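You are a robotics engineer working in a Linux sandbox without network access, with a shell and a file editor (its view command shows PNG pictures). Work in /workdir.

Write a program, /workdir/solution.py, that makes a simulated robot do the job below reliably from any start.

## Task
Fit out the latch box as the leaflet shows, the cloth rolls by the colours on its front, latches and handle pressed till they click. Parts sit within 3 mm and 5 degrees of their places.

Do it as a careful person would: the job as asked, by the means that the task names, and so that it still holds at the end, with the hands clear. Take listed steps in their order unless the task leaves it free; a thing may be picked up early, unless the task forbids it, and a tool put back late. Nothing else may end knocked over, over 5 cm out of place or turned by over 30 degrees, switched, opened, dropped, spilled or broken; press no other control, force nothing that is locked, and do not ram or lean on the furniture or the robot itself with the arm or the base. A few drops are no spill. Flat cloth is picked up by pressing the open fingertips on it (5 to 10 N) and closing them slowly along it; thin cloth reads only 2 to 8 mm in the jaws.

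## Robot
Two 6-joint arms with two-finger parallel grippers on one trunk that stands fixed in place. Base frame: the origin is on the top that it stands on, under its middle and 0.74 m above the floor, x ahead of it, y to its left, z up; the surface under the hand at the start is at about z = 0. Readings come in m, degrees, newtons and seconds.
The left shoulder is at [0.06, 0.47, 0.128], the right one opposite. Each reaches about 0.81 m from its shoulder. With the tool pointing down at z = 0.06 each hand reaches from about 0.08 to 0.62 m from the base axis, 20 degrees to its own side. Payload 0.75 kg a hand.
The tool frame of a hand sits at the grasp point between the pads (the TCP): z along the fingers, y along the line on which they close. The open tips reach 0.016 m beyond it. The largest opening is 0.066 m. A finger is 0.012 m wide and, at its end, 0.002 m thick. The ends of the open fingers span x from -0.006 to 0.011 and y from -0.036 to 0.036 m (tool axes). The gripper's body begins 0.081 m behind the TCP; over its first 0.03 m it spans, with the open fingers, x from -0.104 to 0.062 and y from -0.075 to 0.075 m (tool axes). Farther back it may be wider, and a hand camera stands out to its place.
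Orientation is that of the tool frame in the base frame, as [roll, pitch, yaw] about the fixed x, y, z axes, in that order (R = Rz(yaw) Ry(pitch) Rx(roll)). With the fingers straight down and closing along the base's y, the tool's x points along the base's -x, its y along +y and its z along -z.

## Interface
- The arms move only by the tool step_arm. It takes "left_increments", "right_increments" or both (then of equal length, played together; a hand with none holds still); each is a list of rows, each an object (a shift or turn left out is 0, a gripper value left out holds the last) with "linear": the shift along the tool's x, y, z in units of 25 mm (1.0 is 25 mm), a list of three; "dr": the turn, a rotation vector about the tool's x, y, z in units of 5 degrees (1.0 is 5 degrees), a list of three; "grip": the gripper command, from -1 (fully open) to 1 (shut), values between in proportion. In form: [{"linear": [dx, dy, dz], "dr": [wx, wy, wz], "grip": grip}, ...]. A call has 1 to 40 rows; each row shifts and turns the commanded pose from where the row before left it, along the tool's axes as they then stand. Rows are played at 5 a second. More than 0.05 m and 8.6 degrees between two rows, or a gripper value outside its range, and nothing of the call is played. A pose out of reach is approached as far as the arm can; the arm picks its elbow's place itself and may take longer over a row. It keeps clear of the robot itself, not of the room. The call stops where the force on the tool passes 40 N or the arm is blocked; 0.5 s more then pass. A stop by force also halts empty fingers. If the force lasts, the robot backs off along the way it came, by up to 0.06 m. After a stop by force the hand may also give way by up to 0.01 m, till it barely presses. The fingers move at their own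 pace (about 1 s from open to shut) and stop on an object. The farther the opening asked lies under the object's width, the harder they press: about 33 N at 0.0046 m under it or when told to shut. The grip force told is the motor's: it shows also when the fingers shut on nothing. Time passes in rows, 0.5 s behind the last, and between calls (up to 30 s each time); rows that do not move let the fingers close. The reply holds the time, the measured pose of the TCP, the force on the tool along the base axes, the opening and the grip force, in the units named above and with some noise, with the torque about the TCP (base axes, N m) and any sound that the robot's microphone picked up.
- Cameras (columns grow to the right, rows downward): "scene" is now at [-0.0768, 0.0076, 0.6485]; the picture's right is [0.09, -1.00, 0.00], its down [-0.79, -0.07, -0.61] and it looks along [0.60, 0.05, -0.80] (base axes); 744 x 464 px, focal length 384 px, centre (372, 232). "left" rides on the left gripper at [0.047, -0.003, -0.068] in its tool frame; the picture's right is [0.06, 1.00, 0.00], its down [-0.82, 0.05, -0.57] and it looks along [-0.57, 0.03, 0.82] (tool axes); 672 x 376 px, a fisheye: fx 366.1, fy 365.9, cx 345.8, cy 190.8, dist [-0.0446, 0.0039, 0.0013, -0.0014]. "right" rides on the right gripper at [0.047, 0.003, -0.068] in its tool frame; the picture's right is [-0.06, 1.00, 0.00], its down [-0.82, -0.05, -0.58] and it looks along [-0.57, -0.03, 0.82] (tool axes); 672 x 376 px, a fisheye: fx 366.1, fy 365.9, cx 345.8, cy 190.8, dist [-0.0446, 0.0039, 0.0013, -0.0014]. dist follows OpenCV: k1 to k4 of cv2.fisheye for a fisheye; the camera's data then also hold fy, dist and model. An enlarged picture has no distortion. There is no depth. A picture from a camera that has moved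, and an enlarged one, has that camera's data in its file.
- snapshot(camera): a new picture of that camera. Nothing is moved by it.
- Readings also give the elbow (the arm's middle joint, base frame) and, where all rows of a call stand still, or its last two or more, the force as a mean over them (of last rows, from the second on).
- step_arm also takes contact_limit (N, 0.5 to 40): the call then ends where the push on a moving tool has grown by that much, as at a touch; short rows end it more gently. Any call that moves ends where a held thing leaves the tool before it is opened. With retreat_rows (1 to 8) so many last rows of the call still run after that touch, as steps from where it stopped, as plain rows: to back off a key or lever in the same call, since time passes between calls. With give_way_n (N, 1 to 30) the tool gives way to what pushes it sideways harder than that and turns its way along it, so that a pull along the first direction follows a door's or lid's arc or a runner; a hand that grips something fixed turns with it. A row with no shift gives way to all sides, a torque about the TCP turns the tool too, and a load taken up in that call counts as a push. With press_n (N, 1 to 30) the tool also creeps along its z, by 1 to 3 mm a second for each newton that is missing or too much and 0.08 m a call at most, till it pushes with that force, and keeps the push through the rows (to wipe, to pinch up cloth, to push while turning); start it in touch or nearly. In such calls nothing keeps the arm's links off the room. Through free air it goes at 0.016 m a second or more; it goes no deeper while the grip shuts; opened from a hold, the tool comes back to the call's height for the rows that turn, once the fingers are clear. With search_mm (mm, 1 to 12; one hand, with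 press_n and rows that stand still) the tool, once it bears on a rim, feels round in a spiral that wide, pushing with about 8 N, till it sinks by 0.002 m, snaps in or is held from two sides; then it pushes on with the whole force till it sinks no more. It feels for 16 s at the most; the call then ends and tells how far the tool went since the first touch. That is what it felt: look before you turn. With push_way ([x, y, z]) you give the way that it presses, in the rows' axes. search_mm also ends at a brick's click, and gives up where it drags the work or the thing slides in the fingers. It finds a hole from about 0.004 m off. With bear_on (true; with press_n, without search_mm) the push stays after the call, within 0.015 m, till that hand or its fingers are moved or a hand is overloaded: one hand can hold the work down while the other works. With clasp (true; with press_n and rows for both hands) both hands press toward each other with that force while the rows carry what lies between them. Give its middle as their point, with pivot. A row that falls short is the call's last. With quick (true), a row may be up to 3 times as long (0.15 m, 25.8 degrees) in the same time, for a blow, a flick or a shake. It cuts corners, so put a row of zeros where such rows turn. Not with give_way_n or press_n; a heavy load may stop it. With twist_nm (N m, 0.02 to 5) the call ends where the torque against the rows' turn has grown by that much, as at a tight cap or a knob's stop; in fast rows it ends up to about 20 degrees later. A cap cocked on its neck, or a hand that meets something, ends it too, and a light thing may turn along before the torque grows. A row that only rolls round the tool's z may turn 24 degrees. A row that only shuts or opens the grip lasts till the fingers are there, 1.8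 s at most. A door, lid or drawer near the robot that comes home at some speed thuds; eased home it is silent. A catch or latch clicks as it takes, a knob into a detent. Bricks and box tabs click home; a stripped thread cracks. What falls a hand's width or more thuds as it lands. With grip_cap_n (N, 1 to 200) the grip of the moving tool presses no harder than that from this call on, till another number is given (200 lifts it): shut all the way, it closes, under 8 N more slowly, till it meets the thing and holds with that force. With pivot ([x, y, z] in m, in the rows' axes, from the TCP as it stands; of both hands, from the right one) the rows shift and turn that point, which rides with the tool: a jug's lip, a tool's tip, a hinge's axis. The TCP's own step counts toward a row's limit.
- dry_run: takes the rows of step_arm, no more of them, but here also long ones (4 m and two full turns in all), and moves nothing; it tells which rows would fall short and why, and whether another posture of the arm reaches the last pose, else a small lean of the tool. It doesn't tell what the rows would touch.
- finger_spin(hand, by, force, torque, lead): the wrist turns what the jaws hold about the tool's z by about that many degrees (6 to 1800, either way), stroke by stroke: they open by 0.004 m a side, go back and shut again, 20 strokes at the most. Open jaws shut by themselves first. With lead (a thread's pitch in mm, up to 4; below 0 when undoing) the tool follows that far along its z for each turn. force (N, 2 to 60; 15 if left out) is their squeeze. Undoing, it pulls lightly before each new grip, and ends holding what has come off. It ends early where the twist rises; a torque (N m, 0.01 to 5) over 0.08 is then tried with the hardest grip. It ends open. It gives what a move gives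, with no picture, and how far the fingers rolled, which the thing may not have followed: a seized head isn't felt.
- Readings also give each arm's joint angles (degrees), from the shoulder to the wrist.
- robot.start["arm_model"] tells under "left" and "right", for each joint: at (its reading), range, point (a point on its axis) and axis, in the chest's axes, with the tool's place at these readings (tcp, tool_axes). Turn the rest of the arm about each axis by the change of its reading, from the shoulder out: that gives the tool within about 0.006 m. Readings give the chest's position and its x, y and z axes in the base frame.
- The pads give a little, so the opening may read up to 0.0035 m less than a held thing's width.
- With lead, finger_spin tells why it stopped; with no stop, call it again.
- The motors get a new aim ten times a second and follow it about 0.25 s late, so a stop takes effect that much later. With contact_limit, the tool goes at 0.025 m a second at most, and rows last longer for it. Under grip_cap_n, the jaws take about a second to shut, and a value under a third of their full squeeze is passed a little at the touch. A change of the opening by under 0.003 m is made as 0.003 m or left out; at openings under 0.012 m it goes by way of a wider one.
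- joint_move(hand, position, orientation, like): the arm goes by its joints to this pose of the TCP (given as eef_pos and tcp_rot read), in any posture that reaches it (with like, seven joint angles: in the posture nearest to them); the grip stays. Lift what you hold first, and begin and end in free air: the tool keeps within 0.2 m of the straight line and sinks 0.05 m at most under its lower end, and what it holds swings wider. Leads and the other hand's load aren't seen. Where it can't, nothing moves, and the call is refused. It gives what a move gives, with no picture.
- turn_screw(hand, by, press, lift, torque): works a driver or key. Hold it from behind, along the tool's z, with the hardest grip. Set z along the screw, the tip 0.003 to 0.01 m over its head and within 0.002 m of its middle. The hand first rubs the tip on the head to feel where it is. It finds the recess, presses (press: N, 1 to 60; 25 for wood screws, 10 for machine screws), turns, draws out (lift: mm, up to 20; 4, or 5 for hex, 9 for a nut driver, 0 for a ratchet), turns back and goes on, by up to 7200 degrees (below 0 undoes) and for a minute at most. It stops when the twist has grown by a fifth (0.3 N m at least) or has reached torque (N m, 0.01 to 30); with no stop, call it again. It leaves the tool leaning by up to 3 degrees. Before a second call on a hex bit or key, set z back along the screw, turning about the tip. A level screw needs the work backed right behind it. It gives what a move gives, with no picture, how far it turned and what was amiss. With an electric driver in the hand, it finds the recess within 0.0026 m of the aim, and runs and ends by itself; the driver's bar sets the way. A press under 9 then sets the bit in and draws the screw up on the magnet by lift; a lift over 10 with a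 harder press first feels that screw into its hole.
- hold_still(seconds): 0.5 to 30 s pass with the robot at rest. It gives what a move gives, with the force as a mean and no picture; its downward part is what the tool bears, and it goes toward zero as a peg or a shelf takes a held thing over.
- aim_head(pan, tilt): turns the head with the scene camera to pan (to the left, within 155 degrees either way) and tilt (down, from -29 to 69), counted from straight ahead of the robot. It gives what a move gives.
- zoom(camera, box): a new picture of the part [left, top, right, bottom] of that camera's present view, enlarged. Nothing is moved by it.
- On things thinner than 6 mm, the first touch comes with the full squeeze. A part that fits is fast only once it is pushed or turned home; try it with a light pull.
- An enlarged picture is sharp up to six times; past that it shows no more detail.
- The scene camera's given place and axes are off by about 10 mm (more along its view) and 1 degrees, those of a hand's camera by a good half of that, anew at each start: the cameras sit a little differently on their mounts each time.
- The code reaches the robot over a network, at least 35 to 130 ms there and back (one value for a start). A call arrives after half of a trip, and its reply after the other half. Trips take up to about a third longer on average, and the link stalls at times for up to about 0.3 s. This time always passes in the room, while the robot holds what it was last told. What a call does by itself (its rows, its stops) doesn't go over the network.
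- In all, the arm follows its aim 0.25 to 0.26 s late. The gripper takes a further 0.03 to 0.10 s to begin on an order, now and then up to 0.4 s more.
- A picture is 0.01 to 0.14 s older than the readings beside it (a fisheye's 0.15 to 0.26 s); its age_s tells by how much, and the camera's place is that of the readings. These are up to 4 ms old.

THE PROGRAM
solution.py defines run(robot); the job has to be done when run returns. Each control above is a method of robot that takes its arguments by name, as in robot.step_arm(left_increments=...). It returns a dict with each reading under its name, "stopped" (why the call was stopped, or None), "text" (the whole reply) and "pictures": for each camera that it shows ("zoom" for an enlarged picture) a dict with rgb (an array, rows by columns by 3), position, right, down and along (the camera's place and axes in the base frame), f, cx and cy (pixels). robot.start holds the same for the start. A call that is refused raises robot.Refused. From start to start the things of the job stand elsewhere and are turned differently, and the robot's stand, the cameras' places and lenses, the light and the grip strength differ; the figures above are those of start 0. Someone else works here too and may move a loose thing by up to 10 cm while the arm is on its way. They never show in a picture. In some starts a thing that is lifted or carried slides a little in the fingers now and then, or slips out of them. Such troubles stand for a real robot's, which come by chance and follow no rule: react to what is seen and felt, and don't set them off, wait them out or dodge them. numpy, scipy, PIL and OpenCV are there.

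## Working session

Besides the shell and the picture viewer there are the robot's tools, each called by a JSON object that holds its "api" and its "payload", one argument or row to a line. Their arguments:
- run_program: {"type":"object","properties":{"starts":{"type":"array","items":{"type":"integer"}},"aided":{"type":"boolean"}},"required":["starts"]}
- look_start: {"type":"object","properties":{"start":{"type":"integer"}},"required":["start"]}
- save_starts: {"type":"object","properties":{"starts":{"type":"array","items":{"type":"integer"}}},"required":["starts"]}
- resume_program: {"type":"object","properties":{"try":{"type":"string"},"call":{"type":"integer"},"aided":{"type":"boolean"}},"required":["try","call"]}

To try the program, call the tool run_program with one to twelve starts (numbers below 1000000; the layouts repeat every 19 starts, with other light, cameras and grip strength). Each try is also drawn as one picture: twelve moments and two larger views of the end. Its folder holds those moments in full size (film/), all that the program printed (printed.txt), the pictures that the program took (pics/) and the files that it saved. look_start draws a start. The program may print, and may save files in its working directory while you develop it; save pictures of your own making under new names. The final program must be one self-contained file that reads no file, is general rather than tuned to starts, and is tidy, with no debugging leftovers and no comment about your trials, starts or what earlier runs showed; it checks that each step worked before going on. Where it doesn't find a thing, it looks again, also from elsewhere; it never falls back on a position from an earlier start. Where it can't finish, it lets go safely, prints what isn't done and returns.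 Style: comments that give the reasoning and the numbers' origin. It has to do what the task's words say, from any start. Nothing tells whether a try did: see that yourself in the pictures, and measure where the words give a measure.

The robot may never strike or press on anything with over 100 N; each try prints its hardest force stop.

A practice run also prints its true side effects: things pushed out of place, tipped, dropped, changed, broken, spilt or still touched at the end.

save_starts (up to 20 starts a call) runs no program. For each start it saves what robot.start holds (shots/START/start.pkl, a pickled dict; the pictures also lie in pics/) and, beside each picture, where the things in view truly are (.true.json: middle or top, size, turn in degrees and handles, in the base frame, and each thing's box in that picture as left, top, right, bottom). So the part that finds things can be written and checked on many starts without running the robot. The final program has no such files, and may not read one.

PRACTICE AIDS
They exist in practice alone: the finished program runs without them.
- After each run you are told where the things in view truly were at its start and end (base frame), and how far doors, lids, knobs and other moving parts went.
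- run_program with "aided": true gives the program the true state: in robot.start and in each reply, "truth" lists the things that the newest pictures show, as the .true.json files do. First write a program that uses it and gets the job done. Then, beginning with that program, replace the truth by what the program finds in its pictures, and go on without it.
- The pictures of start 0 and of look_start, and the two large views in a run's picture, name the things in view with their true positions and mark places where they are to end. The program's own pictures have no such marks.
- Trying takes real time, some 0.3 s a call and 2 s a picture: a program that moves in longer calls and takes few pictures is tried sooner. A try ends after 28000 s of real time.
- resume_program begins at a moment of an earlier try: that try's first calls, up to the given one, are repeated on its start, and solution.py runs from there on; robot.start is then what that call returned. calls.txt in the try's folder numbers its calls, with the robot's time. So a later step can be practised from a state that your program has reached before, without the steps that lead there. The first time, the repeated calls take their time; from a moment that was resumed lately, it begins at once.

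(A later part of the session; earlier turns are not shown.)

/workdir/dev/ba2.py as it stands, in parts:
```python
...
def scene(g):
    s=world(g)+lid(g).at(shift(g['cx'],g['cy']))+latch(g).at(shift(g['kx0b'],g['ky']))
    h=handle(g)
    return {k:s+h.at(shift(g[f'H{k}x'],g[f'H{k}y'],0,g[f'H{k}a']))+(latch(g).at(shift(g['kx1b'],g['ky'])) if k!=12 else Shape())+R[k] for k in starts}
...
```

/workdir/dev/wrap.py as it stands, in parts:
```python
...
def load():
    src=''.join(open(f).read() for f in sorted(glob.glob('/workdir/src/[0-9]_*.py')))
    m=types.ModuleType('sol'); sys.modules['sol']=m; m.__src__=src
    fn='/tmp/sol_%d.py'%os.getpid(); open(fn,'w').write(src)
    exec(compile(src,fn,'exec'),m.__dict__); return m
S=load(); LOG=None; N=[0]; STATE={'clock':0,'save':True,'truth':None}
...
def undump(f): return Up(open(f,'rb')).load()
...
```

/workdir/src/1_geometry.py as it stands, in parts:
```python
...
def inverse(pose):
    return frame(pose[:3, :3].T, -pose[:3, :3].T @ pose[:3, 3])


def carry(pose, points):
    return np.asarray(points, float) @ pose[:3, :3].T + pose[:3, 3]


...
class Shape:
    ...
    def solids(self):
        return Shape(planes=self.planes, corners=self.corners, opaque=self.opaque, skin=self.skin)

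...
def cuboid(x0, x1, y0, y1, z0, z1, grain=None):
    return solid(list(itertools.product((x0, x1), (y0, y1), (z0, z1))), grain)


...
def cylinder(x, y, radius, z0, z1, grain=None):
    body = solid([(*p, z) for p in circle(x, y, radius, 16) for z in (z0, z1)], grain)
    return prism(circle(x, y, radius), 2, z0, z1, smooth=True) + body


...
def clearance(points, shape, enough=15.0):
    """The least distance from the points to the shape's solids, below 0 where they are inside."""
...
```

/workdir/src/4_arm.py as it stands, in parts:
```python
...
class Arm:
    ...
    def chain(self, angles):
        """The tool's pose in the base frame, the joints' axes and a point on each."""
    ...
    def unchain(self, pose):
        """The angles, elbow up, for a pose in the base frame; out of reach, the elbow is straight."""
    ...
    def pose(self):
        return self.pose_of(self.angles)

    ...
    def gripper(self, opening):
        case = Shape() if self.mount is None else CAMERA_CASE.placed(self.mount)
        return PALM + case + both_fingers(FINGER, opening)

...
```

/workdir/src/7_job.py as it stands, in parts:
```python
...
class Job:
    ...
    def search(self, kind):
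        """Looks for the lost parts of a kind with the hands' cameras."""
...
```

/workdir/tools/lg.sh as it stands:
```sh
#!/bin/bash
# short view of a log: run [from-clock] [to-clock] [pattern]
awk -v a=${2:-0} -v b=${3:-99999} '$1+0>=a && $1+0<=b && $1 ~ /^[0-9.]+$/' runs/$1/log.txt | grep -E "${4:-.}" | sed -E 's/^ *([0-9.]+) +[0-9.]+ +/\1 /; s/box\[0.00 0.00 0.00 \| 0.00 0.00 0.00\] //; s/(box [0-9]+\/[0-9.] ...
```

```bash
cd /workdir; cat > /tmp/pp2.py <<'E'
import sys; sys.path.insert(0,'/workdir/dev')
from wrap import *
import re
out=pickle.load(open('/workdir/runs/021_start0/probe.pkl','rb'))
job=undump(sorted(glob.glob('/workdir/runs/020_start45/setback*.pkl'))[0])[0]
arm=job.arms[0]
cases=[]
for tag,poses,t in out:
    m=re.search(r"would fall short: row ([\d, ]+)",t)
    why=re.findall(r"\(?row (\d+): ([^;)]*)",t)
    if not m: cases.append((tag,poses,None)); continue
    k=int(m.group(1).split(',')[0])
    if 'body' in why[0][1]: cases.append((tag,poses,k-1))
skin=arm.gripper(66).skin
sx,sy,_=arm.shoulder
for h in (90,100,110):
  for top in (60,70,80,90,100):
    box=S.cuboid(sx-h,sx+h,sy-h,sy+h,-10,top)
    c=[];ok=[]
    for tag,poses,k in cases:
        if tag[0]!='foot' or tag==('foot', 80, -90, -35, 60): continue
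        if k is None: ok.append(min(S.clearance(S.carry(P,skin),box,60) for P in poses))
        else: c.append(S.clearance(S.carry(poses[k],skin),box,60))
    print(h,top,'fail: mean %.1f sd %.1f min %.1f max %.1f'%(np.mean(c),np.std(c),min(c),max(c)),'ok min %.1f'%min(ok))
print(job.scene.whole.pose[:3,3], S.carry(S.inverse(arm.footing),job.scene.whole.pose[:3,3]))
for tag,poses,k in cases:
    if tag[0]=='foot' or k is None: continue
    P=poses[k]; a=arm.unchain(P); pts=arm.chain(a)[2]
    sk=S.carry(P,skin)
    fore=np.linspace(pts[2],pts[4],30)
    c=np.array([-80,0])
    r=np.linalg.norm(sk[:,:2]-c,axis=1); low=sk[:,2]<80
    rf=np.linalg.norm(fore[:,:2]-c,axis=1)
    print(tag,'skin r %.0f at'%r.min(),sk[r.argmin()].round(),'low r %.0f'%(r[low].min() if low.any() else -1),sk[low][r[low].argmin()].round() if low.any() else '','fore r %.0f'%rf.min(),fore[rf.argmin()].round())
E
python /tmp/pp2.py | cut -c1-210
```

```text
90 60 fail: mean 13.6 sd 5.9 min -2.6 max 30.3 ok min 34.0
90 70 fail: mean 10.6 sd 5.7 min -2.6 max 25.8 ok min 24.0
90 80 fail: mean 8.2 sd 6.1 min -2.6 max 21.3 ok min 14.0
90 90 fail: mean 5.8 sd 7.1 min -7.9 max 21.3 ok min 4.0
90 100 fail: mean 3.1 sd 7.9 min -13.7 max 21.3 ok min -6.0
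100 60 fail: mean 6.6 sd 6.6 min -11.4 max 24.8 ok min 34.0
100 70 fail: mean 3.6 sd 5.9 min -12.6 max 20.3 ok min 24.0
100 80 fail: mean 0.6 sd 5.7 min -12.6 max 15.8 ok min 14.0
100 90 fail: mean -1.8 sd 6.1 min -12.6 max 11.3 ok min 4.0
100 100 fail: mean -4.2 sd 7.1 min -17.9 max 11.3 ok min -6.0
110 60 fail: mean -0.2 sd 6.8 min -14.2 max 20.2 ok min 34.0
110 70 fail: mean -3.4 sd 6.6 min -21.4 max 14.8 ok min 24.0
110 80 fail: mean -6.4 sd 5.9 min -22.6 max 10.3 ok min 14.0
110 90 fail: mean -9.4 sd 5.7 min -22.6 max 5.8 ok min 4.0
110 100 fail: mean -11.8 sd 6.1 min -22.6 max 1.3 ok min -6.0
[-327.74    4.03  646.46] [-86.18  -3.63 647.33]
('mast', 0, -90, -56) skin r 20 at [-80. -20. 181.] low r -1  fore r 64 [-50. -56. 155.]
('mast', 0, -90, -6) skin r 70 at [-10.   1. 181.] low r -1  fore r 100 [ 20.  -6. 155.]
('mast', 0, -90, 44) skin r 66 at [-15.  12. 181.] low r -1  fore r 99 [ 18.   8. 175.]
('mast', 0, -90, 94) skin r 90 at [-15.  62. 181.] low r -1  fore r 102 [ 22.   6. 184.]
('mast', 20, -90, -56) skin r 61 at [-21.  14. 179.] low r -1  fore r 133 [ -33. -124.  155.]
('mast', 20, -90, -6) skin r 49 at [-70. -48. 181.] low r -1  fore r 86 [-38. -74. 155.]
('mast', 20, -90, 44) skin r 52 at [-28.  -1. 181.] low r -1  fore r 95 [ 12. -24. 155.]
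('mast', 20, -90, 94) skin r 65 at [-18.  22. 181.] low r -1  fore r 94 [ 14.   8. 166.]
('mast', 35, -90, -6) skin r 60 at [-23.  16. 179.] low r -1  fore r 145 [   1. -121.  155.]
('mast', 35, -90, 44) skin r 57 at [-43. -43. 181.] low r -1  fore r 94 [-19. -71. 155.]
('mast', 35, -90, 94) skin r 57 at [-24.  -8. 181.] low r -1  fore r 103 [ 21. -21. 155.]
('mast', 50, -90, -6) skin r 47 at [-47. -33. 179.] low r -1  fore r 184 [  12. -159.  155.]
('mast', 50, -90, 44) skin r 51 at [-32.  17. 179.] low r -1  fore r 152 [  27. -109.  155.]
('mastdown', 0, 0, -100) skin r 91 at [-31. -76. 113.] low r 93 [  5. -38.  73.] fore r 152 [  35. -100.  225.]
('mastdown', 0, 0, -6) skin r 88 at [  8.  -2. 113.] low r 129 [45. 33. 73.] fore r 155 [ 75.  -6. 225.]
('mastdown', 0, 90, -6) skin r 105 at [ 25.  -1. 133.] low r 118 [38. -0. 76.] fore r 180 [ 99. -15. 229.]
('mastdown', 0, -90, -6) skin r 105 at [ 25.  -4. 136.] low r 118 [38.  2. 76.] fore r 180 [ 99. -15. 229.]
('mastdown', 35, 0, -100) skin r 74 at [-78. -74. 195.] low r 94 [-24. -76.  60.] fore r 110 [ -35. -100.  189.]
('mastdown', 35, 0, -6) skin r 52 at [-28.  -2. 195.] low r 104 [24. -2. 59.] fore r 96 [ 15.  -6. 189.]
('mastdown', 35, 90, -6) skin r 109 at [ 25. -28. 109.] low r 119 [ 38. -11.  80.] fore r 217 [ 100. -121.  189.]
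('mastdown', 35, -90, -6) skin r 106 at [ 25.  16. 109.] low r 118 [38. -1. 80.] fore r 172 [ 92. -13. 210.]
('mastdown', 55, 0, -100) skin r 74 at [-80. -74. 147.] low r 83 [ -1. -25.  67.] fore r 102 [ -59. -100.  140.]
('mastdown', 55, 0, -6) skin r 68 at [-12.  -2. 131.] low r 155 [75. -6. 80.] fore r 111 [ 31.  -6. 140.]
('mastdown', 55, 90, -6) skin r 114 at [ 20. -55.  96.] low r 117 [ 33. -30.  75.] fore r 244 [  95. -170.  140.]
('mastdown', 55, -90, -100) skin r 105 at [25. -3. 79.] low r 105 [25. -3. 79.] fore r 175 [ 94. -10. 177.]
```

View /workdir/start0/pics/000_scene.png

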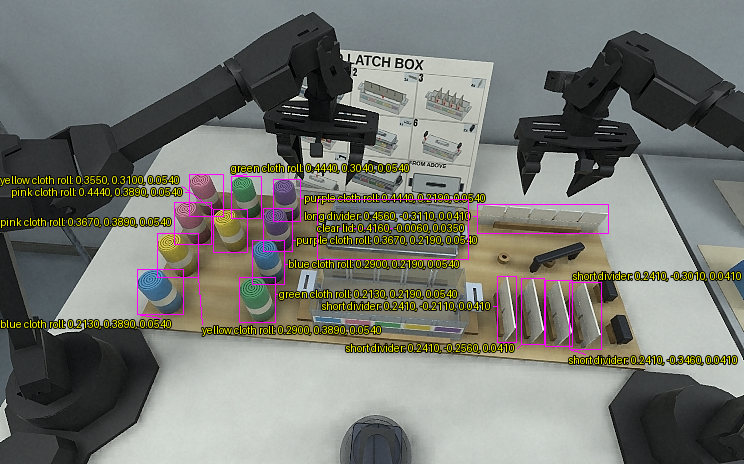

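```bash
cd /workdir; cat > /tmp/pp3.py <<'E'
exec(open('/tmp/pp2.py').read().split('for h in')[0])
keep=S.cuboid(sx-108,sx+108,sy-108,sy+108,-10,80)+S.cylinder(sx,sy,70,25,165).solids()
mast=S.cylinder(-80,0,72,0,700).solids()+S.cuboid(-130,48,-60,60,0,90)
res=[]
for tag,poses,k in cases:
    if k is None:
        c=min(S.clearance(S.carry(P,skin),keep+mast,60) for P in poses); res.append((c,'OK',tag)); continue
    P=poses[k]; pts=arm.chain(arm.unchain(P))[2]
    fore=np.linspace(pts[1],pts[4],60); rf=np.linalg.norm(fore[:,:2]-[-80,0],axis=1).min()
    c=S.clearance(S.carry(P,skin),keep+mast,60)
    res.append((c,'fail fore %.0f'%rf,tag))
for r in sorted([r for r in res if r[1]!='OK'],key=lambda r:-r[0])[:22]: print('%.1f'%r[0],r[1:])
print(np.percentile([r[0] for r in res if r[1]!='OK'],[0,10,50,90]))
# recorded moves of run 020: clearance of the commanded poses
for run in ('020_start42','020_start52','020_start48','020_start45'):
    rec=pickle.load(open(f'/workdir/runs/{run}/rec.pkl','rb')); L=[]
    for r in rec:
        if r['arm']!='right': continue
        P=arm.chain(r['cmds'][-1])[0]
        c=S.clearance(S.carry(P,arm.gripper(54).skin),keep+mast,30)
        if c<8: L.append((round(r['t0']),round(c),P[:3,3].round(),r['by'],r['load']))
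    print(run); [print('  ',*l) for l in L[:9]]
E
python /tmp/pp3.py | cut -c1-160
```

```text
17.9 ('fail fore 102', ('mast', 0, -90, 94))
4.3 ('fail fore 442', ('foot', 80, 90, 35, 60))
2.1 ('fail fore 308', ('foot', 80, 0, 35, 60))
0.2 ('fail fore 490', ('foot', 10, 0, -35, 60))
0.0 ('fail fore 490', ('foot', -20, -90, 35, 60))
0.0 ('fail fore 350', ('foot', 80, -90, 12, 60))
-0.1 ('fail fore 283', ('foot', 80, 90, -35, 60))
-0.5 ('fail fore 490', ('foot', -20, 90, -12, 60))
-0.7 ('fail fore 490', ('foot', -20, 0, -35, 60))
-1.0 ('fail fore 490', ('foot', -20, 90, -35, 60))
-1.1 ('fail fore 490', ('foot', -20, -90, 12, 60))
-1.1 ('fail fore 490', ('foot', 10, 0, -12, 60))
-1.4 ('fail fore 350', ('foot', 80, 90, -12, 60))
-1.5 ('fail fore 287', ('foot', 80, -90, 35, 60))
-1.5 ('fail fore 490', ('foot', 10, 90, 35, 60))
-1.8 ('fail fore 100', ('mast', 0, -90, -6))
-1.8 ('fail fore 490', ('foot', -20, 0, -12, 60))
-2.5 ('fail fore 337', ('foot', 80, 0, 12, 60))
-2.5 ('fail fore 490', ('foot', 10, -90, -35, 60))
-2.7 ('fail fore 490', ('foot', -20, 90, 0, 60))
-2.7 ('fail fore 490', ('foot', -20, 90, 12, 60))
-2.7 ('fail fore 490', ('foot', -20, -90, 0, 60))
[-51.   -21.1   -7.78  -1.04]
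020_start42
020_start52
   1320 4 [ 221. -378.   63.] glide/settle None
   1322 -1 [ 222. -395.   50.] glide/grasp None
   1324 0 [ 222. -396.   50.] nudge/settle None
   1327 0 [ 222. -395.   50.] nudge/settle None
   1330 5 [ 223. -395.   78.] glide/move latch
   1332 8 [  96. -141.   36.] travel/put latch
   1344 3 [  95. -141.   25.] glide/put latch
   1347 3 [  95. -141.   20.] nudge/put latch
   1351 6 [  96. -118.   56.] glide/let_go None
020_start48
   1180 6 [ 225. -454.   58.] glide/grasp None
   1182 6 [ 225. -454.   57.] nudge/settle None
   1225 5 [ 216. -445.   80.] travel/put latch
   1234 5 [ 216. -445.   80.] travel/put latch
   1245 3 [ 215. -448.   73.] glide/settle latch
   1247 4 [ 215. -450.   74.] glide/settle latch
   1249 4 [ 214. -452.   75.] nudge/settle latch
   1251 4 [ 215. -450.   75.] glide/settle latch
   1252 4 [ 215. -452.   76.] nudge/settle latch
020_start45
   1217 7 [ 223. -380.   65.] glide/settle None
   1220 1 [ 223. -399.   53.] glide/grasp None
   1222 1 [ 223. -399.   53.] nudge/settle None
   1226 6 [ 223. -399.   80.] glide/move latch
   1517 -24 [197.  -5. 165.] glide/let_go None
   2426 -11 [ 146. -368.   86.] travel/grasp None
```

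```bash
cd /workdir; W=230 tools/lg.sh 020_start48 1165 1275 "=====|PRINT|sight|<<|glide|nudge|travel" | head -60
```

```text
1175.0 move/grasp/travel r n=26 to (-20.3 -408.7 90.9 | 180.0 12.0 -90.2) off [1.82 0.17 -0.73 | -0.06 -0.06 0.27] F [ 3. -1. -2.] 
1175.0 sight latch (-20.3 -400.1 11.4 | 0.0 0.0 -0.1) 1.00 
1178.0 grasp/settle/glide r n=3 to (-20.3 -405.1 73.6 | -180.0 12.0 -90.1) off [2.60 0.25 0.60 | -0.11 -0.49 0.21] F [ 1. -0.  1.] 
1179.8 settle/nudge/trace r n=3 to (-20.4 -405.1 73.6 | -179.3 11.9 -90.0) off [-0.15 -0.36 -1.09 | 0.04 0.15 -0.21] F [ 0. -1. -2.] 
1181.6 move/grasp/glide r n=3 to (-20.3 -400.5 52.1 | -180.0 12.0 -90.1) off [1.18 -0.49 2.54 | 0.13 -0.17 -0.04] F [-3.  0. -0.] 
1181.6 sight latch (-20.2 -400.1 11.4 | 0.0 0.0 -0.1) 0.95 
1184.3 settle/nudge/trace r n=3 to (-20.2 -400.6 52.1 | 179.3 12.3 -90.2) off [-0.02 -0.63 0.66 | -0.19 -0.04 -0.09] F [-2. -0. -5.] 
1187.8 advance/move/glide r n=4 to (-19.9 -401.2 80.9 | 179.4 12.1 -90.3) off [0.33 -0.45 1.80 | 0.09 -0.19 -0.08] F [ 5. -2.  0.] load (-19.9 -400.5 41.2 | 0.1 -0.2 -0.1)
1199.0 persist/put/travel r n=35 to (-0.9 141.9 142.2 | 179.4 12.1 -90.0) off [-1.08 -1.39 2.66 | 0.06 -0.21 -0.03] F [ -6. -15. -10.] load (-2.2 141.7 103.3 | 0.1 -0.2 0.2)
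1199.0 sight latch (-1.4 142.3 103.3 | 0.5 -0.3 0.2) 0.83 
1202.1 put/settle/glide r n=2 to (-1.1 141.9 133.5 | 179.3 11.6 -90.0) off [1.12 -0.30 3.36 | 0.05 -0.02 -0.06] F [ -8. -22.  -9.] load (-0.1 142.7 95.0 | 0.1 0 0.2)
1203.9 settle/nudge/trace r n=3 to (-1.1 142.0 133.5 | 179.3 11.4 -89.9) off [0.05 -0.12 -1.19 | -0.31 -0.15 -0.04] F [ 8. 24.  6.] load (-1.1 142.6 90.5 | -0.5 -0.1 0.2)
1203.9 sight latch (-0.9 142.2 91.1 | -0.9 -0.1 0.2) 0.86 
1207.1 settle/nudge/trace r n=2 to (-1.2 142.8 131.4 | 179.4 11.0 -89.9) off [0.63 -0.33 1.91 | 0.03 -0.11 -0.09] F [ 5. 13.  1.] load (-0.5 142.7 91.6 | -0.9 -0.2 0.2)
1208.8 settle/nudge/trace r n=3 to (-1.3 142.8 131.4 | 179.5 10.9 -89.9) off [0.87 -1.13 1.31 | -0.05 -0.03 -0.08] F [ 1.  3. -1.] load (-0.4 141.8 91.0 | -1.1 -0.2 0.2)
1210.5 settle/nudge/trace r n=2 to (-1.3 142.9 131.4 | 179.5 10.9 -89.8) off [0.20 -0.89 0.33 | -0.20 -0.08 -0.05] F [ 8. 22.  6.] load (-1.0 141.9 90.0 | -1.3 -0.2 0.3)
1211.9 put/settle/glide r n=1 to (-1.2 142.1 131.3 | 179.4 11.9 -89.9) off [1.01 -1.09 0.99 | -0.15 -0.15 -0.35] F [-3. -8. -4.] load (-0.1 141.8 90.7 | -0.1 -0.1 -0.1)
1213.5 settle/nudge/trace r n=2 to (-1.3 142.2 131.3 | 179.5 11.8 -90.1) off [0.99 -0.00 -2.32 | -0.11 0.01 -0.14] F [ 8. 24.  7.] load (-0.3 142.9 87.4 | -0.2 -0.1 -0.1)
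1215.4 settle/nudge/trace r n=3 to (-1.3 142.2 131.4 | 179.6 11.9 -90.2) off [0.43 0.03 -1.52 | -0.19 -0.13 -0.04] F [-3. -7. -5.] load (-0.7 142.9 88.2 | -0.3 -0.3 -0.1)
1217.8 put/nudge/trace r n=6 to (-1.3 142.8 120.4 | 179.4 10.9 -90.2) off [0.73 -0.04 2.49 | 0.12 -0.11 0.06] F [ -6. -17.  -8.] load (-0.5 142.9 81.2 | -0.9 -0.2 0.0)
1219.4 persist/put/glide r n=2 to (-1.2 142.1 115.1 | 179.4 11.9 -90.0) off [0.15 0.54 -0.54 | 0.08 0.03 -0.20] F [ 8. 22.  4.] load (-1.1 143.6 72.9 | 0.1 0.0 0.0)
1221.2 put/nudge/trace r n=3 to (-1.1 142.2 112.2 | 179.2 11.7 -90.2) off [0.13 0.61 1.90 | 0.36 -0.10 0.02] F [-1. -4. -0.] load (-1.0 143.8 72.4 | 0.2 0.0 0.0)
1221.2 sight latch (-1.2 173.4 84.3 | 55.4 0 -0.2) 0.71 
1225.3 move/persist/glide r n=4 to (-1.2 142.6 128.4 | 179.3 12.0 -90.2) off [-0.03 0.43 3.92 | 0.29 -0.13 0.07] F [ 5. 14.  5.] load (-1.2 174.0 102.7 | 55.7 -0.2 -0.1)
1225.3 PRINT Trying again: the latch does not sit right.
1225.3 PRINT Trying again: no clear way was found for the hand.
1225.3 PRINT Setback: no clear way was found for the hand.
1234.2 << step_arm stopped in row 5 (right hand): the force on the tool passed its limit at 40 N (the readings are from after the stop); the commanded pose is now the measured one ['stops so far: 1, the hardest at 40 N', 'stopped 
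1234.2 persist/put/travel r n=45 to (-19.9 -393.0 83.7 | 179.2 -43.4 -90.0) off [17.06 515.95 76.63 | 54.73 -0.94 0.15] F [ -9. -26.  -7.] load (-2.3 153.4 130.2 | 54.7 -0.9 -0.3)
1234.2 PRINT Trying again: stopped in row 5 (right hand): the force on the tool passed its limit at 40 N (the readings are from after the stop); the commanded pose is now the measured one.
1243.5 << step_arm None ['stops so far: 1, the hardest at 40 N']
1244.7 << step_arm None ['stops so far: 1, the hardest at 40 N']
1244.7 persist/put/travel r n=40 to (-19.8 -392.9 83.5 | 179.3 -43.3 -90.1) off [0.55 5.65 -3.70 | 1.73 -0.49 -0.46] F [-3. -4. -0.] load (-19.1 -392.9 37.3 | 1.8 -0.5 -0.5)
1244.7 sight latch (-19.2 -392.9 36.1 | -1.4 -0.4 -0.6) 0.88 
1247.2 << step_arm None ['stops so far: 1, the hardest at 40 N']
1247.2 put/settle/glide r n=2 to (-19.8 -395.3 76.5 | 179.3 -40.2 -90.0) off [0.50 4.01 -3.33 | 1.08 0.05 -0.25] F [-0.  1. -1.] load (-19.6 -395.2 28.9 | 1.1 0.1 -0.2)
1248.6 << step_arm None ['stops so far: 1, the hardest at 40 N']
1248.6 put/settle/glide r n=1 to (-19.8 -395.3 76.6 | 179.3 -40.2 -90.0) off [0.43 2.94 -3.34 | 0.87 -0.00 0.02] F [ 2. -1. -3.] load (-19.6 -396.4 29.0 | 0.9 0 0.0)
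1250.6 << step_arm None ['stops so far: 1, the hardest at 40 N']
1250.6 settle/nudge/trace r n=4 to (-20.7 -396.8 76.6 | -179.2 -38.3 -92.0) off [0.53 1.78 -1.98 | 0.66 -0.06 -0.12] F [ 1.  0. -3.] load (-19.5 -397.7 30.3 | 2.5 -1.2 -1.2)
1252.2 << step_arm None ['stops so far: 1, the hardest at 40 N']
1252.2 put/settle/glide r n=2 to (-19.8 -395.3 76.6 | 179.3 -40.2 -90.0) off [0.36 2.58 -2.12 | 0.47 0.11 0.25] F [ 1.  2. -2.] load (-19.7 -397.1 30.2 | 0.5 0.1 0.3)
1254.0 << step_arm None ['stops so far: 1, the hardest at 40 N']
1254.0 settle/nudge/trace r n=3 to (-20.3 -396.2 76.6 | -179.9 -39.1 -91.2) off [0.31 1.60 -0.94 | 0.46 -0.14 0.03] F [ 1.  4. -3.] load (-19.7 -398.0 31.4 | 1.6 -0.7 -0.6)
1255.4 << step_arm None ['stops so far: 1, the hardest at 40 N']
1255.4 put/settle/glide r n=1 to (-19.8 -395.3 76.6 | 179.3 -40.2 -90.0) off [-0.25 1.17 -0.51 | 0.26 0.04 0.00] F [-2. -2.  1.] load (-20.3 -398.6 31.9 | 0.3 0.0 0.0)
1255.4 sight latch (-20.0 -424.6 47.6 | -46.9 0.1 0.0) 0.93 
1260.7 << step_arm None ['stops so far: 1, the hardest at 40 N']
1260.7 put/settle/glide r n=16 to (-20.0 -400.0 71.9 | 179.3 7.0 -90.1) off [-2.87 2.91 -3.03 | 0.95 0.03 0.37] F [ 6. -4.  0.] load (-23.0 -396.4 27.3 | 0.9 0.0 0.4)
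1262.1 << step_arm None ['stops so far: 1, the hardest at 40 N']
1262.1 put/settle/glide r n=1 to (-19.9 -400.0 72.0 | 179.3 7.0 -90.2) off [-2.81 3.03 -2.88 | 0.98 0.44 0.55] F [-4. -1. -5.] load (-23.1 -396.3 27.5 | 1.0 0.4 0.6)
1263.5 << step_arm None ['stops so far: 1, the hardest at 40 N']
1263.5 put/settle/glide r n=1 to (-19.9 -400.0 72.0 | 179.3 7.0 -90.2) off [-1.66 2.10 -1.55 | 0.54 0.18 0.59] F [-2. -1. -1.] load (-21.8 -397.5 28.9 | 0.5 0.2 0.6)
1265.3 << step_arm None ['stops so far: 1, the hardest at 40 N']
1265.3 settle/nudge/trace r n=3 to (-20.2 -400.4 72.0 | 179.7 7.5 -90.4) off [-0.30 1.40 -0.25 | 0.50 -0.13 0.48] F [ 5. -2.  3.] load (-20.2 -398.2 30.2 | 1.0 -0.4 0.2)
1266.7 << step_arm None ['stops so far: 1, the hardest at 40 N']
1266.7 put/settle/glide r n=1 to (-19.9 -400.0 72.0 | 179.3 7.0 -90.2) off [-1.68 1.09 -0.92 | 0.45 0.38 0.22] F [-1. -0. -2.] load (-22.0 -398.6 29.5 | 0.4 0.4 0.2)
1268.5 << step_arm None ['stops so far: 1, the hardest at 40 N']
1268.5 settle/nudge/trace r n=3 to (-19.7 -400.3 72.0 | 179.1 7.4 -90.4) off [-0.52 1.21 -1.17 | 0.43 0.20 0.09] F [ 6. -1.  1.] load (-20.7 -398.5 29.2 | 0.9 0.4 -0.2)
1270.2 << step_arm stopped in row 6 (right hand): the force on the tool passed its limit at 40 N (the readings are from after the stop); the commanded pose is now the measured one ['stops so far: 2, the hardest at 40 N', 'stopped 
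```

```bash
cd /workdir; ls tools dev; grep -h -B1 -A1 "slid?" runs/020_start*/log.txt | grep -v "^--" | cut -c1-150 | grep -A1 "slid?" | grep -v "^--" | awk '{$2="";print}' | head -120
```

```text
dev:
__pycache__
ba.pkl
ba.py
ba2.py
base.py
fba.py
kin.py
kit.py
loc.pkl
loc2.pkl
loc2.py
mounts.pkl
off.py
vis.py
wrap.py

tools:
lg.sh
mos.py
stats.py
92.5  slid? 554/0.92 [0.00 -0.00 0.00 | -0.00 0.00 0.00]
92.5  sight long divider (214.9 -304.9 10.0 | -0.0 0.0 -0.0) 0.91 ERR [-0.1 0.1 0. ]
99.3  slid? 287/0.66 [0.00 -0.18 0.00 | 0.00 -0.00 -0.01]
99.3  slid? 230/0.31 [8.71 9.06 0.00 | 0.00 -0.00 -11.08]
99.3  sight long divider (214.3 -304.6 10.0 | -0.0 0.0 -0.3) 0.67 ERR [-0.7 0.4 0. ]
113.0  slid? 617/0.83 [-0.00 -0.00 0.03 | 0.03 -0.01 0.02]
113.0  sight long divider (-1.5 -0.9 95.0 | 0.0 -0.1 0.2) 0.83 ERR [ 0.5 0.1 -0. ]
116.9  slid? 618/0.84 [-0.01 0.01 0.01 | 0.01 0.00 0.01]
116.9  sight long divider (-1.6 -0.0 86.0 | -0.0 0.2 0.1) 0.83 ERR [-0.4 0. 0. ]
126.8  slid? 621/0.83 [0.00 0.00 -0.01 | 0.01 -0.00 0.00]
126.8  sight long divider (0.2 -0.9 76.4 | -1.0 0.4 -0.0) 0.83 ERR [ 0.5 -0.3 0.4]
142.7  slid? 586/0.70 [3.02 1.33 1.24 | 1.69 -3.40 0.90]
142.7  slid? 474/0.69 [3.02 0.98 0.93 | 1.22 -3.23 0.64]
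142.7  sight long divider (0.1 0.8 17.8 | 0.0 0.1 0.1) 0.72 ERR [ 0.1 -0.2 -0.2]
149.2  slid? 589/0.63 [2.83 1.18 1.03 | 1.40 -3.12 0.76]
149.2  sight long divider (-0.3 0.1 14.3 | -0.1 0.3 -0.1) 0.77 ERR [-0.2 0.1 0.3]
155.1  slid? 531/0.87 [-0.00 -0.01 0.00 | 0.00 -0.00 -0.00]
155.1  sight long divider (-0.3 -0.3 14.0 | 0.0 0.0 -0.1) 0.87 ERR [-0.3 -0.3 -0. ]
164.8  slid? 202/0.93 [-0.04 -0.00 0.00 | 0.00 0.00 -0.01]
164.8  sight short divider (-0.2 -205.1 10.0 | -0.0 0.0 -0.1) 0.94 ERR [-0.2 -0.1 0. ]
170.5  slid? 230/0.94 [-0.01 -0.00 0.00 | 0.00 0.00 -0.01]
170.5  sight short divider (-0.1 -205.1 10.0 | -0.0 0.0 -0.2) 0.92 ERR [-0.1 -0.1 -0. ]
183.2  slid? 274/0.85 [0.01 0.01 0.09 | 0.02 -0.05 0.02]
183.2  sight short divider (0.9 -75.9 110.0 | 0.0 0.1 59.9) 0.85 ERR [-0.1 0.1 -0. ]
189.0  slid? 220/0.77 [-0.62 -0.05 -2.41 | 0.11 1.35 -0.06]
189.0  sight short divider (1.4 -76.7 97.8 | -0.1 -0.1 0.2) 0.76 ERR [ 0.4 0.3 -0.2]
193.0  slid? 215/0.84 [1.59 -0.01 0.12 | -0.05 -1.01 0.12]
193.0  sight short divider (1.1 -76.3 87.0 | 0.2 -0.4 -0.2) 0.78 ERR [ 0.9 -0.4 0. ]
213.7  slid? 183/0.70 [2.89 0.02 1.01 | -0.04 -2.15 0.15]
213.7  slid? 173/0.43 [-16.95 0.00 10.73 | -1.92 29.94 1.97]
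213.7  sight short divider (0.2 -76.6 17.3 | 0.1 0.4 -0.1) 0.74 ERR [ 0.4 0.3 -0.7]
218.4  slid? 195/0.64 [-4.73 0.08 0.22 | 0.02 -3.44 0.24]
218.4  slid? 166/0.46 [-18.74 -1.09 3.29 | -1.83 36.65 0.52]
218.4  sight short divider (-0.1 -76.4 13.8 | -0.1 0.1 -0.3) 0.71 ERR [ 0.9 -0.4 -0.2]
224.2  slid? 158/0.76 [2.89 -0.01 0.00 | 0.00 0.00 0.00]
224.2  sight short divider (-0.8 -76.3 14.0 | 0.0 -0.0 -0.3) 0.88 ERR [ 0.2 -0.3 0. ]
244.3  slid? 169/0.73 [2.77 0.01 0.00 | 0.00 -0.00 0.04]
244.3  sight short divider (-0.9 -76.2 14.0 | 0.0 -0.0 -0.3) 0.80 ERR [ 0.1 -0.2 -0. ]
254.4  slid? 168/0.77 [0.01 0.00 0.00 | -0.00 -0.00 -0.00]
254.4  sight short divider (-0.7 -76.2 14.0 | 0.0 -0.0 -0.3) 0.78 ERR [ 0.3 -0.2 -0. ]
264.7  slid? 278/0.89 [0.06 0.05 -0.11 | 0.06 0.01 0.08]
264.7  sight short divider (0.3 77.1 109.0 | -0.0 0.1 -59.8) 0.86 ERR [ 0.3 0.1 -0. ]
270.2  slid? 223/0.82 [-0.09 0.11 -0.64 | 0.01 0.20 0.07]
270.2  sight short divider (-0.6 75.4 95.8 | 0.1 0.3 0.1) 0.80 ERR [ 0.5 0.4 -0.2]
273.2  slid? 222/0.85 [0.13 0.02 -0.07 | 0.00 -0.43 -0.00]
273.2  sight short divider (-0.8 78.1 85.4 | 0.1 0.2 0.1) 0.80 ERR [ 0.3 -0. -0.6]
285.8  slid? 203/0.68 [-3.86 -0.02 -0.27 | -0.06 -5.25 -0.76]
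285.8  sight short divider (-0.1 76.7 18.8 | 0.2 -0.2 -0.2) 0.77 ERR [-0.2 -0.4 -0.2]
292.6  slid? 186/0.64 [-3.53 -0.08 0.59 | -0.01 -2.52 -0.35]
292.6  sight short divider (-0.1 77.5 13.9 | 1.1 0.2 -0.2) 0.79 ERR [ 0. -0.1 -0.1]
297.9  slid? 215/0.83 [0.08 -0.01 0.00 | -0.00 -0.00 -0.02]
297.9  sight short divider (0.2 77.2 14.0 | -0.0 -0.0 -0.3) 0.81 ERR [0.2 0.2 0. ]
314.8  slid? 202/0.81 [-0.07 -0.00 0.00 | -0.00 -0.00 -0.01]
314.8  sight short divider (-0.3 -250.1 10.0 | 0.0 0.0 -0.1) 0.81 ERR [-0.3 -0.1 -0. ]
321.6  slid? 229/0.89 [-0.00 -0.01 0.00 | -0.00 -0.00 -0.01]
321.6  sight short divider (-0.0 -250.1 10.0 | 0.0 0.0 -0.1) 0.90 ERR [-0. -0.1 -0. ]
330.7  slid? 270/0.83 [-0.03 -0.04 -0.09 | -0.04 0.06 -0.02]
330.7  sight short divider (0.3 -76.9 112.1 | -0.1 0.1 59.4) 0.84 ERR [0.3 0.1 0.1]
336.2  slid? 217/0.78 [0.56 -0.02 -1.23 | 0.07 0.14 0.00]
336.2  sight short divider (-0.1 -75.5 95.4 | -0.0 -0.1 -0.1) 0.77 ERR [ 0.8 -0.5 -0.6]
339.4  slid? 217/0.81 [-1.27 -0.02 -2.14 | 0.14 1.63 -0.13]
339.4  sight short divider (-0.2 -75.5 85.0 | 0.1 -0.2 -0.3) 0.79 ERR [ 0.7 -0.6 0. ]
353.6  slid? 203/0.69 [-4.34 -0.01 1.20 | -0.10 -5.34 0.28]
353.6  sight short divider (0.3 -75.7 17.4 | -0.0 0.1 -0.3) 0.77 ERR [ 0.3 -0.7 -0.6]
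359.5  slid? 192/0.69 [-3.79 0.06 -0.31 | 0.09 -4.02 0.29]
359.5  sight short divider (-0.3 -76.4 13.7 | -0.3 0.1 0.1) 0.79 ERR [ 0.7 -0.3 -0.3]
365.1  slid? 159/0.81 [2.73 -0.02 0.00 | 0.00 -0.00 0.01]
365.1  sight short divider (-1.0 -76.4 14.0 | -0.0 0.0 -0.1) 0.87 ERR [ 0. -0.4 -0. ]
384.8  slid? 168/0.70 [6.33 0.01 0.00 | 0.00 -0.00 0.02]
384.8  sight short divider (-0.8 -76.4 14.0 | -0.0 0.0 -0.2) 0.81 ERR [ 0.2 -0.4 -0. ]
390.2  slid? 169/0.78 [-0.03 0.00 0.00 | 0.00 -0.00 0.01]
390.2  sight short divider (-0.9 -76.3 14.0 | 0.0 0.0 -0.2) 0.79 ERR [ 0.1 -0.3 -0. ]
403.7  slid? 287/0.87 [-0.03 0.01 0.07 | 0.02 -0.01 0.00]
403.7  sight short divider (-0.7 26.5 110.3 | 0.7 0.6 -60.1) 0.89 ERR [0.2 0.1 0.3]
409.1  slid? 196/0.74 [-0.39 0.01 -1.05 | -0.10 0.54 0.05]
409.1  sight short divider (0.3 24.6 95.5 | -0.1 0.1 -0.3) 0.75 ERR [ 0.3 -0.3 -0.5]
412.5  slid? 193/0.74 [0.13 0.07 -1.79 | -0.13 0.30 0.02]
412.5  sight short divider (-0.3 25.9 87.5 | 0.0 0.2 -0.4) 0.77 ERR [-0.2 -0.1 -0.5]
434.1  slid? 181/0.62 [-5.22 0.12 -1.94 | -0.14 -1.17 -0.19]
434.1  sight short divider (0.2 24.6 19.0 | 0.0 0.1 -0.3) 0.78 ERR [0.2 0.6 0. ]
443.0  slid? 142/0.75 [-0.68 0.06 -1.48 | -0.13 1.22 0.17]
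443.0  sight short divider (0.4 25.1 14.0 | 0.6 0.6 -0.2) 0.77 ERR [-0.3 -0.2 -0. ]
448.4  slid? 201/0.86 [0.06 -0.00 0.00 | 0.00 0.00 -0.02]
448.4  sight short divider (0.7 24.9 14.0 | -0.0 -0.0 -0.3) 0.89 ERR [-0.3 -0.1 0. ]
465.2  slid? 210/0.91 [0.02 -0.00 0.00 | 0.00 -0.00 -0.01]
465.2  sight short divider (-0.3 -295.1 10.0 | -0.0 0.0 -0.0) 0.91 ERR [-0.3 -0.1 -0. ]
470.1  slid? 228/0.87 [0.02 -0.00 0.00 | 0.00 -0.00 -0.01]
470.1  sight short divider (-0.1 -295.1 10.0 | -0.0 0.0 -0.1) 0.88 ERR [-0.1 -0.1 -0. ]
482.4  slid? 274/0.86 [0.03 -0.01 0.03 | -0.01 -0.04 0.00]
482.4  sight short divider (-0.6 -77.7 111.3 | -0.2 -0.0 59.9) 0.82 ERR [-0.7 -0.6 0.3]
488.5  slid? 220/0.73 [3.44 0.01 2.27 | -0.14 -3.03 0.22]
488.5  slid? 227/0.61 [4.37 -0.21 -0.86 | -0.70 -11.83 -0.32]
488.5  sight short divider (1.4 -76.2 95.0 | -0.1 -0.1 -0.0) 0.75 ERR [ 0.4 -0.1 0. ]
492.4  slid? 221/0.71 [0.66 0.06 0.82 | 0.04 -4.51 0.17]
492.4  sight short divider (0.1 -78.0 84.7 | -0.2 -0.0 -0.4) 0.80 ERR [ 0.1 0.1 -0.3]
509.3  slid? 193/0.62 [-1.76 0.99 0.72 | 0.82 -6.66 0.59]
509.3  slid? 159/0.39 [-14.16 -0.45 11.14 | -2.41 30.43 1.51]
509.3  sight short divider (0.4 -77.8 17.1 | -0.1 0.0 -0.2) 0.74 ERR [ 0.4 0.2 -0.9]
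516.0  slid? 190/0.67 [-3.77 0.32 -0.22 | 0.29 -3.77 0.31]
516.0  sight short divider (-0.1 -77.8 13.6 | -0.2 -0.0 -0.2) 0.77 ERR [ 0.9 0.3 -0.4]
521.5  slid? 158/0.73 [2.37 -0.02 0.00 | 0.00 0.00 0.00]
521.5  sight short divider (-0.4 -77.9 14.0 | -0.0 0.0 -0.3) 0.83 ERR [ 0.6 0.1 -0. ]
541.7  slid? 170/0.70 [5.95 -0.02 0.00 | 0.00 -0.00 0.01]
541.7  sight short divider (-0.3 -77.8 14.0 | -0.0 -0.0 -0.3) 0.76 ERR [0.7 0.2 0. ]
547.1  slid? 171/0.79 [-0.36 -0.01 0.00 | 0.00 0.00 0.01]
547.1  slid? 129/0.49 [-3.09 12.24 0.00 | 0.00 0.00 16.68]
547.1  sight short divider (-0.5 -77.6 14.0 | -0.0 0.0 -0.3) 0.75 ERR [0.5 0.4 0. ]
557.2  slid? 262/0.85 [-0.08 0.09 0.06 | 0.08 0.05 0.03]
557.2  sight short divider (-0.2 -26.6 109.7 | 0.5 0.4 -59.9) 0.85 ERR [-0.3 0.1 0.7]
562.6  slid? 193/0.86 [0.20 0.14 -1.89 | -0.10 0.24 0.04]
562.6  sight short divider (0.0 -26.9 95.7 | -0.0 0.3 -0.2) 0.80 ERR [ 0.2 0.1 -0.3]
566.0  slid? 189/0.87 [0.30 0.12 -1.58 | -0.08 0.11 0.02]
566.0  sight short divider (-0.0 -24.9 85.6 | 0.0 0.2 -0.2) 0.84 ERR [ 0.1 0.1 -0.4]
580.3  slid? 139/0.81 [5.78 -0.19 1.43 | 0.01 -4.78 -0.64]
580.3  sight short divider (0.1 -26.3 18.8 | -0.0 -0.3 -0.2) 0.82 ERR [-0.1 -0.3 -0.2]
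586.9  slid? 177/0.66 [-3.52 -0.06 -0.02 | -0.07 -2.09 -0.26]
586.9  sight short divider (0.1 -26.5 13.9 | 0.5 -0.3 -0.1) 0.86 ERR [-0. 0.3 -1.1]
592.3  slid? 177/0.72 [6.11 -0.01 0.00 | -0.00 -0.00 0.00]
592.3  sight short divider (0.5 -26.5 14.0 | 0.0 0.0 -0.3) 0.85 ERR [ 0.5 -0.5 0. ]
609.2  slid? 213/0.89 [0.01 -0.00 0.00 | -0.00 0.00 0.00]
```

```bash
cd /workdir; cat > tools/acc.py <<'E'
import re,sys,glob
for f in sorted(sum((glob.glob(f'/workdir/runs/{a}*/log.txt') for a in sys.argv[1:]),[])):
    L=open(f).read().splitlines(); fit=None; tr=[]
    for l in L:
        if ' fit ' in l and ' look ' in l: fit=l; tr=[]
        elif 'slid?' in l: tr.append(l.split('slid?')[1])
        elif '  sight ' in l and fit:
            k=l.split('sight')[1].split('(')[0].split(); k=k[-1] if k[-1]=='roll' else k[0]
            m=re.findall(k+r' (\d+)/([\d.]+)\[',fit)
            if not m: m=[('0','0')]
            n,mt=int(m[0][0]),float(m[0][1]); acc=[]
            for t in tr:
                n2,m2=t.split()[0].split('/')
                if float(m2)>mt+0.08 and int(n2)>0.7*n: acc.append(t); 
            if acc: print(f.split('/')[-2],l.split()[0],'fit',fit.split()[3],k,n,mt,'->',*acc,'|',l.split(')')[-1])
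E
python tools/acc.py 019 020 | cut -c1-220
```

```text
019_start23 265.5 fit 040 short 198 0.49 ->  197/0.74 [-8.07 -0.03 -6.34 | 0.13 9.16 -0.18]  187/0.64 [2.03 -0.07 -3.93 | -0.05 -6.78 -0.16] |  0.74 ERR [ 1.4 -0.2  1.3]
019_start23 689.6 fit 089 roll 159 0.73 ->  151/0.83 [-0.28 0.12 0.00 | 0.00 0.00 0.00] |  0.83 ERR [-0.8  0.1 -0.5]
019_start23 1514.6 fit 189 latch 223 0.7 ->  223/0.78 [0.02 -0.32 0.00 | 0.06 -0.02 0.00] |  0.78 
019_start23 1730.3 fit 222 latch 65 0.08 ->  115/0.49 [-19.25 -10.89 -0.51 | -9.44 -2.40 -0.28] |  0.49 
019_start23 1771.5 fit 227 latch 60 0.13 ->  62/0.65 [-0.13 10.90 13.59 | -4.26 -4.25 0.26] |  0.65 
019_start23 1905.5 fit 248 latch 72 0.39 ->  66/0.55 [-0.18 0.38 7.29 | 3.59 -0.17 -9.83] |  0.55 
019_start23 2020.1 fit 269 latch 71 0.04 ->  82/0.55 [3.14 7.06 1.26 | -0.06 -0.41 -0.02]  78/0.55 [0.31 -0.29 1.05 | -1.59 -0.46 0.10] |  0.55 
019_start23 2064.9 fit 274 latch 69 0.16 ->  64/0.39 [0.00 -3.47 -1.13 | 0.61 0.12 -0.57]  93/0.38 [-14.96 -3.71 1.43 | -2.01 -0.88 -0.14] |  0.39 
019_start23 2113.9 fit 279 latch 70 0.19 ->  66/0.39 [0.49 -3.41 -0.64 | 0.48 0.16 -0.46]  83/0.37 [-10.11 -3.03 6.04 | -2.52 -0.79 -0.39] |  0.39 
019_start23 2162.9 fit 284 latch 53 0.09 ->  46/0.24 [1.50 -2.25 1.80 | 0.10 0.18 0.07] |  0.24 
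019_start25 372.9 fit 040 short 267 0.3 ->  197/0.46 [5.45 0.08 0.00 | 0.00 0.00 0.50]  192/0.45 [0.03 -0.02 0.00 | -0.00 -0.00 -0.01] |  0.46 ERR [ 57.7 153.   -0. ]
019_start25 444.6 fit 047 short 193 0.46 ->  214/0.70 [-4.44 -0.39 -4.88 | -0.22 6.90 -0.24]  212/0.69 [-0.69 -0.19 -1.25 | 0.18 0.93 -0.36] |  0.70 ERR [0.7 0.4 0. ]
019_start25 462.7 fit 049 short 87 0.74 ->  87/0.83 [1.89 -0.14 0.40 | -0.32 -1.23 0.50] |  0.83 ERR [ 1.8 -0.6 -0. ]
019_start25 480.2 fit 051 short 133 0.76 ->  151/0.85 [-2.20 0.02 0.00 | 0.00 -0.00 -0.08] |  0.85 ERR [-0.3 -0.7 -0. ]
019_start25 557.8 fit 059 short 331 0.06 ->  333/0.16 [-3.74 -1.14 0.00 | 0.00 0.00 -0.91]  330/0.16 [0.00 0.04 0.00 | -0.00 -0.00 0.05] |  0.16 ERR [-82.9  37.  -10. ]
019_start25 712.1 fit 074 short 329 0.1 ->  334/0.19 [-4.15 -0.68 0.00 | -0.00 0.00 -1.52] |  0.19 ERR [-82.7  49.5 -10. ]
019_start25 763.6 fit 079 short 329 0.08 ->  319/0.17 [-2.31 -0.28 0.00 | -0.00 0.00 0.80]  321/0.17 [-0.06 -2.33 0.00 | -0.00 0.00 0.12] |  0.17 ERR [-81.   57.6 -10. ]
019_start25 1575.5 fit 216 roll 130 0.77 ->  130/0.86 [-0.90 0.82 0.25 | 0.59 0.66 -0.06] |  0.86 ERR [-0.3  0.  -0.1]
019_start25 2229.1 fit 313 roll 203 0.42 ->  204/0.67 [2.16 1.71 0.00 | 0.00 0.00 0.00]  204/0.67 [0.01 0.01 0.00 | 0.00 0.00 0.00] |  0.67 ERR [ 0.7 -0.2 -4.5]
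019_start25 2375.2 fit 349 roll 206 0.43 ->  217/0.68 [1.31 4.70 0.00 | 0.00 0.00 0.00]  216/0.67 [0.03 0.02 0.00 | 0.00 0.00 0.00] |  0.68 ERR [ 1.4 -0.8 -4.5]
019_start25 2484.6 fit 369 roll 185 0.49 ->  219/0.58 [2.68 -8.07 0.00 | 0.00 0.00 0.00] |  0.58 ERR [ 0.9 -1.4 -4.5]
019_start25 2545.6 fit 384 roll 188 0.51 ->  213/0.61 [2.62 -8.20 0.00 | 0.00 0.00 0.00] |  0.61 ERR [ 0.6 -0.8 -4.5]
019_start25 2663.4 fit 411 roll 192 0.43 ->  215/0.55 [2.41 -7.29 0.00 | 0.00 0.00 0.00]  213/0.55 [-0.03 -0.05 0.00 | 0.00 0.00 0.00] |  0.55 ERR [ 0.  -0.8 -4.5]
019_start31 174.9 fit 030 short 183 0.64 ->  177/0.76 [2.04 -0.07 -1.02 | -0.01 -0.35 0.05] |  0.76 ERR [3.  0.4 0.8]
019_start31 1544.6 fit 210 latch 146 0.37 ->  140/0.81 [0.15 1.80 -3.12 | 2.54 -0.15 0.38] |  0.81 
019_start31 1724.0 fit 228 latch 93 0.44 ->  94/0.71 [-3.03 4.43 0.00 | 0.00 0.00 0.12]  94/0.72 [-0.02 0.00 0.00 | -0.00 0.00 -0.00] |  0.71 
019_start31 1746.2 fit 229 latch 166 0.36 ->  170/0.75 [-0.79 8.43 -0.52 | 2.83 0.00 0.70] |  0.75 
019_start31 1840.3 fit 242 latch 61 0.18 ->  56/0.50 [0.19 -3.06 -0.94 | 0.28 -1.17 3.03]  83/0.61 [-1.81 -3.41 0.50 | -1.56 4.30 1.95] |  0.61 
019_start31 1959.0 fit 261 latch 60 0.35 ->  55/0.60 [2.82 -0.39 0.85 | 0.50 0.09 -4.39] |  0.60 
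019_start31 2111.2 fit 276 latch 69 0.16 ->  111/0.32 [-0.03 -6.32 -3.52 | 1.47 -1.70 2.29]  101/0.63 [1.45 -5.98 -5.07 | -8.58 2.76 0.67] |  0.63 
019_start31 2117.4 fit 277 latch 92 0.47 ->  91/0.71 [-0.59 -2.50 -4.82 | -2.23 1.21 0.47]  97/0.78 [-4.26 -5.08 2.64 | -5.10 3.11 1.78] |  0.71 
019_start33 435.0 fit 060 short 154 0.65 ->  205/0.74 [-3.76 0.10 -2.99 | 0.22 3.51 -0.17] |  0.74 ERR [1.1 0.2 1.4]
019_start33 549.9 fit 076 short 153 0.73 ->  169/0.82 [-5.99 0.05 -4.00 | 0.19 4.60 -0.20] |  0.82 ERR [ 1.1 -0.6 -0.5]
019_start33 1157.8 fit 152 roll 275 0.6 ->  266/0.73 [0.99 0.03 -2.56 | 0.03 -0.69 0.00] |  0.73 ERR [ 0.1 -0.1 -0.6]
019_start33 1290.3 fit 172 lid 1735 0.6 ->  1732/0.72 [0.90 -0.03 -0.14 | -0.00 -1.04 -0.04] |  1.06 ERR [-0.   0.1 -0.7]
019_start33 1498.4 fit 195 latch 155 0.45 ->  154/0.68 [-0.02 -3.20 -0.00 | 0.00 -0.00 -0.08]  153/0.67 [0.01 -0.04 0.00 | 0.00 0.00 0.04] |  0.68 
019_start33 1502.6 fit 196 latch 100 0.61 ->  99/0.80 [0.21 -0.94 0.00 | 0.00 0.00 0.59] |  0.80 
019_start33 1521.4 fit 197 latch 163 0.48 ->  162/0.80 [0.19 -1.13 -1.05 | -0.49 -0.23 -0.01] |  0.80 
019_start33 1546.1 fit 200 latch 123 0.64 ->  123/0.74 [-0.20 0.23 0.00 | -0.00 0.00 1.28] |  0.74 
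020_start42 1329.6 fit 154 roll 144 0.56 ->  158/0.77 [2.72 -0.04 0.00 | 0.00 0.00 0.00] |  0.77 ERR [-0.5 -0.6 -0.5]
020_start42 1395.8 fit 162 lid 1730 0.6 ->  1727/0.70 [0.91 -0.00 0.00 | 0.02 -1.14 -0.00] |  1.03 ERR [0.  0.1 0.2]
020_start42 1570.9 fit 177 latch 82 0.74 ->  58/0.88 [-0.02 -0.60 -0.49 | -0.46 0.08 0.17] |  0.88 
020_start42 1576.1 fit 178 latch 90 0.58 ->  85/0.74 [-0.08 -12.62 1.20 | -20.37 -0.32 0.12] |  0.74 
020_start42 1592.7 fit 179 latch 178 0.46 ->  175/0.56 [0.19 7.69 4.58 | 5.19 -0.06 0.02]  174/0.86 [-0.65 4.22 -0.93 | 13.43 0.23 -0.41] |  0.86 
020_start42 1621.9 fit 182 latch 131 0.78 ->  132/0.88 [-0.32 1.71 0.42 | 2.82 0.21 0.10] |  0.88 
020_start45 1086.7 fit 135 lid 1428 0.26 ->  1433/0.36 [-2.68 -1.59 0.00 | 0.00 0.00 -0.10]  1438/0.36 [-0.03 -1.60 0.00 | -0.00 -0.00 0.03] |  0.52 ERR [ 0.7 69.  -0.1]
020_start45 1240.6 fit 147 latch 190 0.74 ->  185/0.83 [-0.05 -0.10 -0.76 | -3.46 -0.09 -0.07] |  0.83 
020_start48 177.9 fit 029 short 175 0.65 ->  172/0.75 [4.26 -0.08 0.55 | -0.06 -2.89 -0.11] |  0.75 ERR [3.2 0.  1.5]
020_start48 646.3 fit 082 roll 234 0.41 ->  222/0.88 [0.36 -0.76 -4.94 | -0.59 -0.29 -0.05] |  0.88 ERR [-0.2 -0.4  0.4]
020_start48 949.9 fit 117 roll 310 0.81 ->  307/0.90 [0.34 -0.05 -0.80 | 0.07 -0.13 -0.00] |  0.90 ERR [-0.3  0.1 -0.9]
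020_start48 1244.7 fit 149 latch 73 0.47 ->  65/0.88 [-0.13 -0.19 -1.57 | -3.26 0.13 -0.06] |  0.88 
020_start48 1255.4 fit 150 latch 71 0.52 ->  99/0.93 [0.20 -24.81 15.65 | -46.81 0.09 0.13] |  0.93 
020_start52 365.4 fit 045 short 163 0.73 ->  162/0.81 [-1.04 -0.05 -1.20 | 0.07 1.08 -0.06] |  0.73 ERR [ 0.4 -0.4  0.2]
020_start52 491.2 fit 060 short 146 0.69 ->  146/0.80 [0.08 -0.12 -0.83 | 0.10 0.18 -0.11] |  0.80 ERR [-0.3 -0.3 -1.3]
020_start52 1349.0 fit 148 latch 187 0.75 ->  184/0.90 [0.51 -0.32 -1.16 | -3.84 -0.28 -0.05] |  0.90 
```

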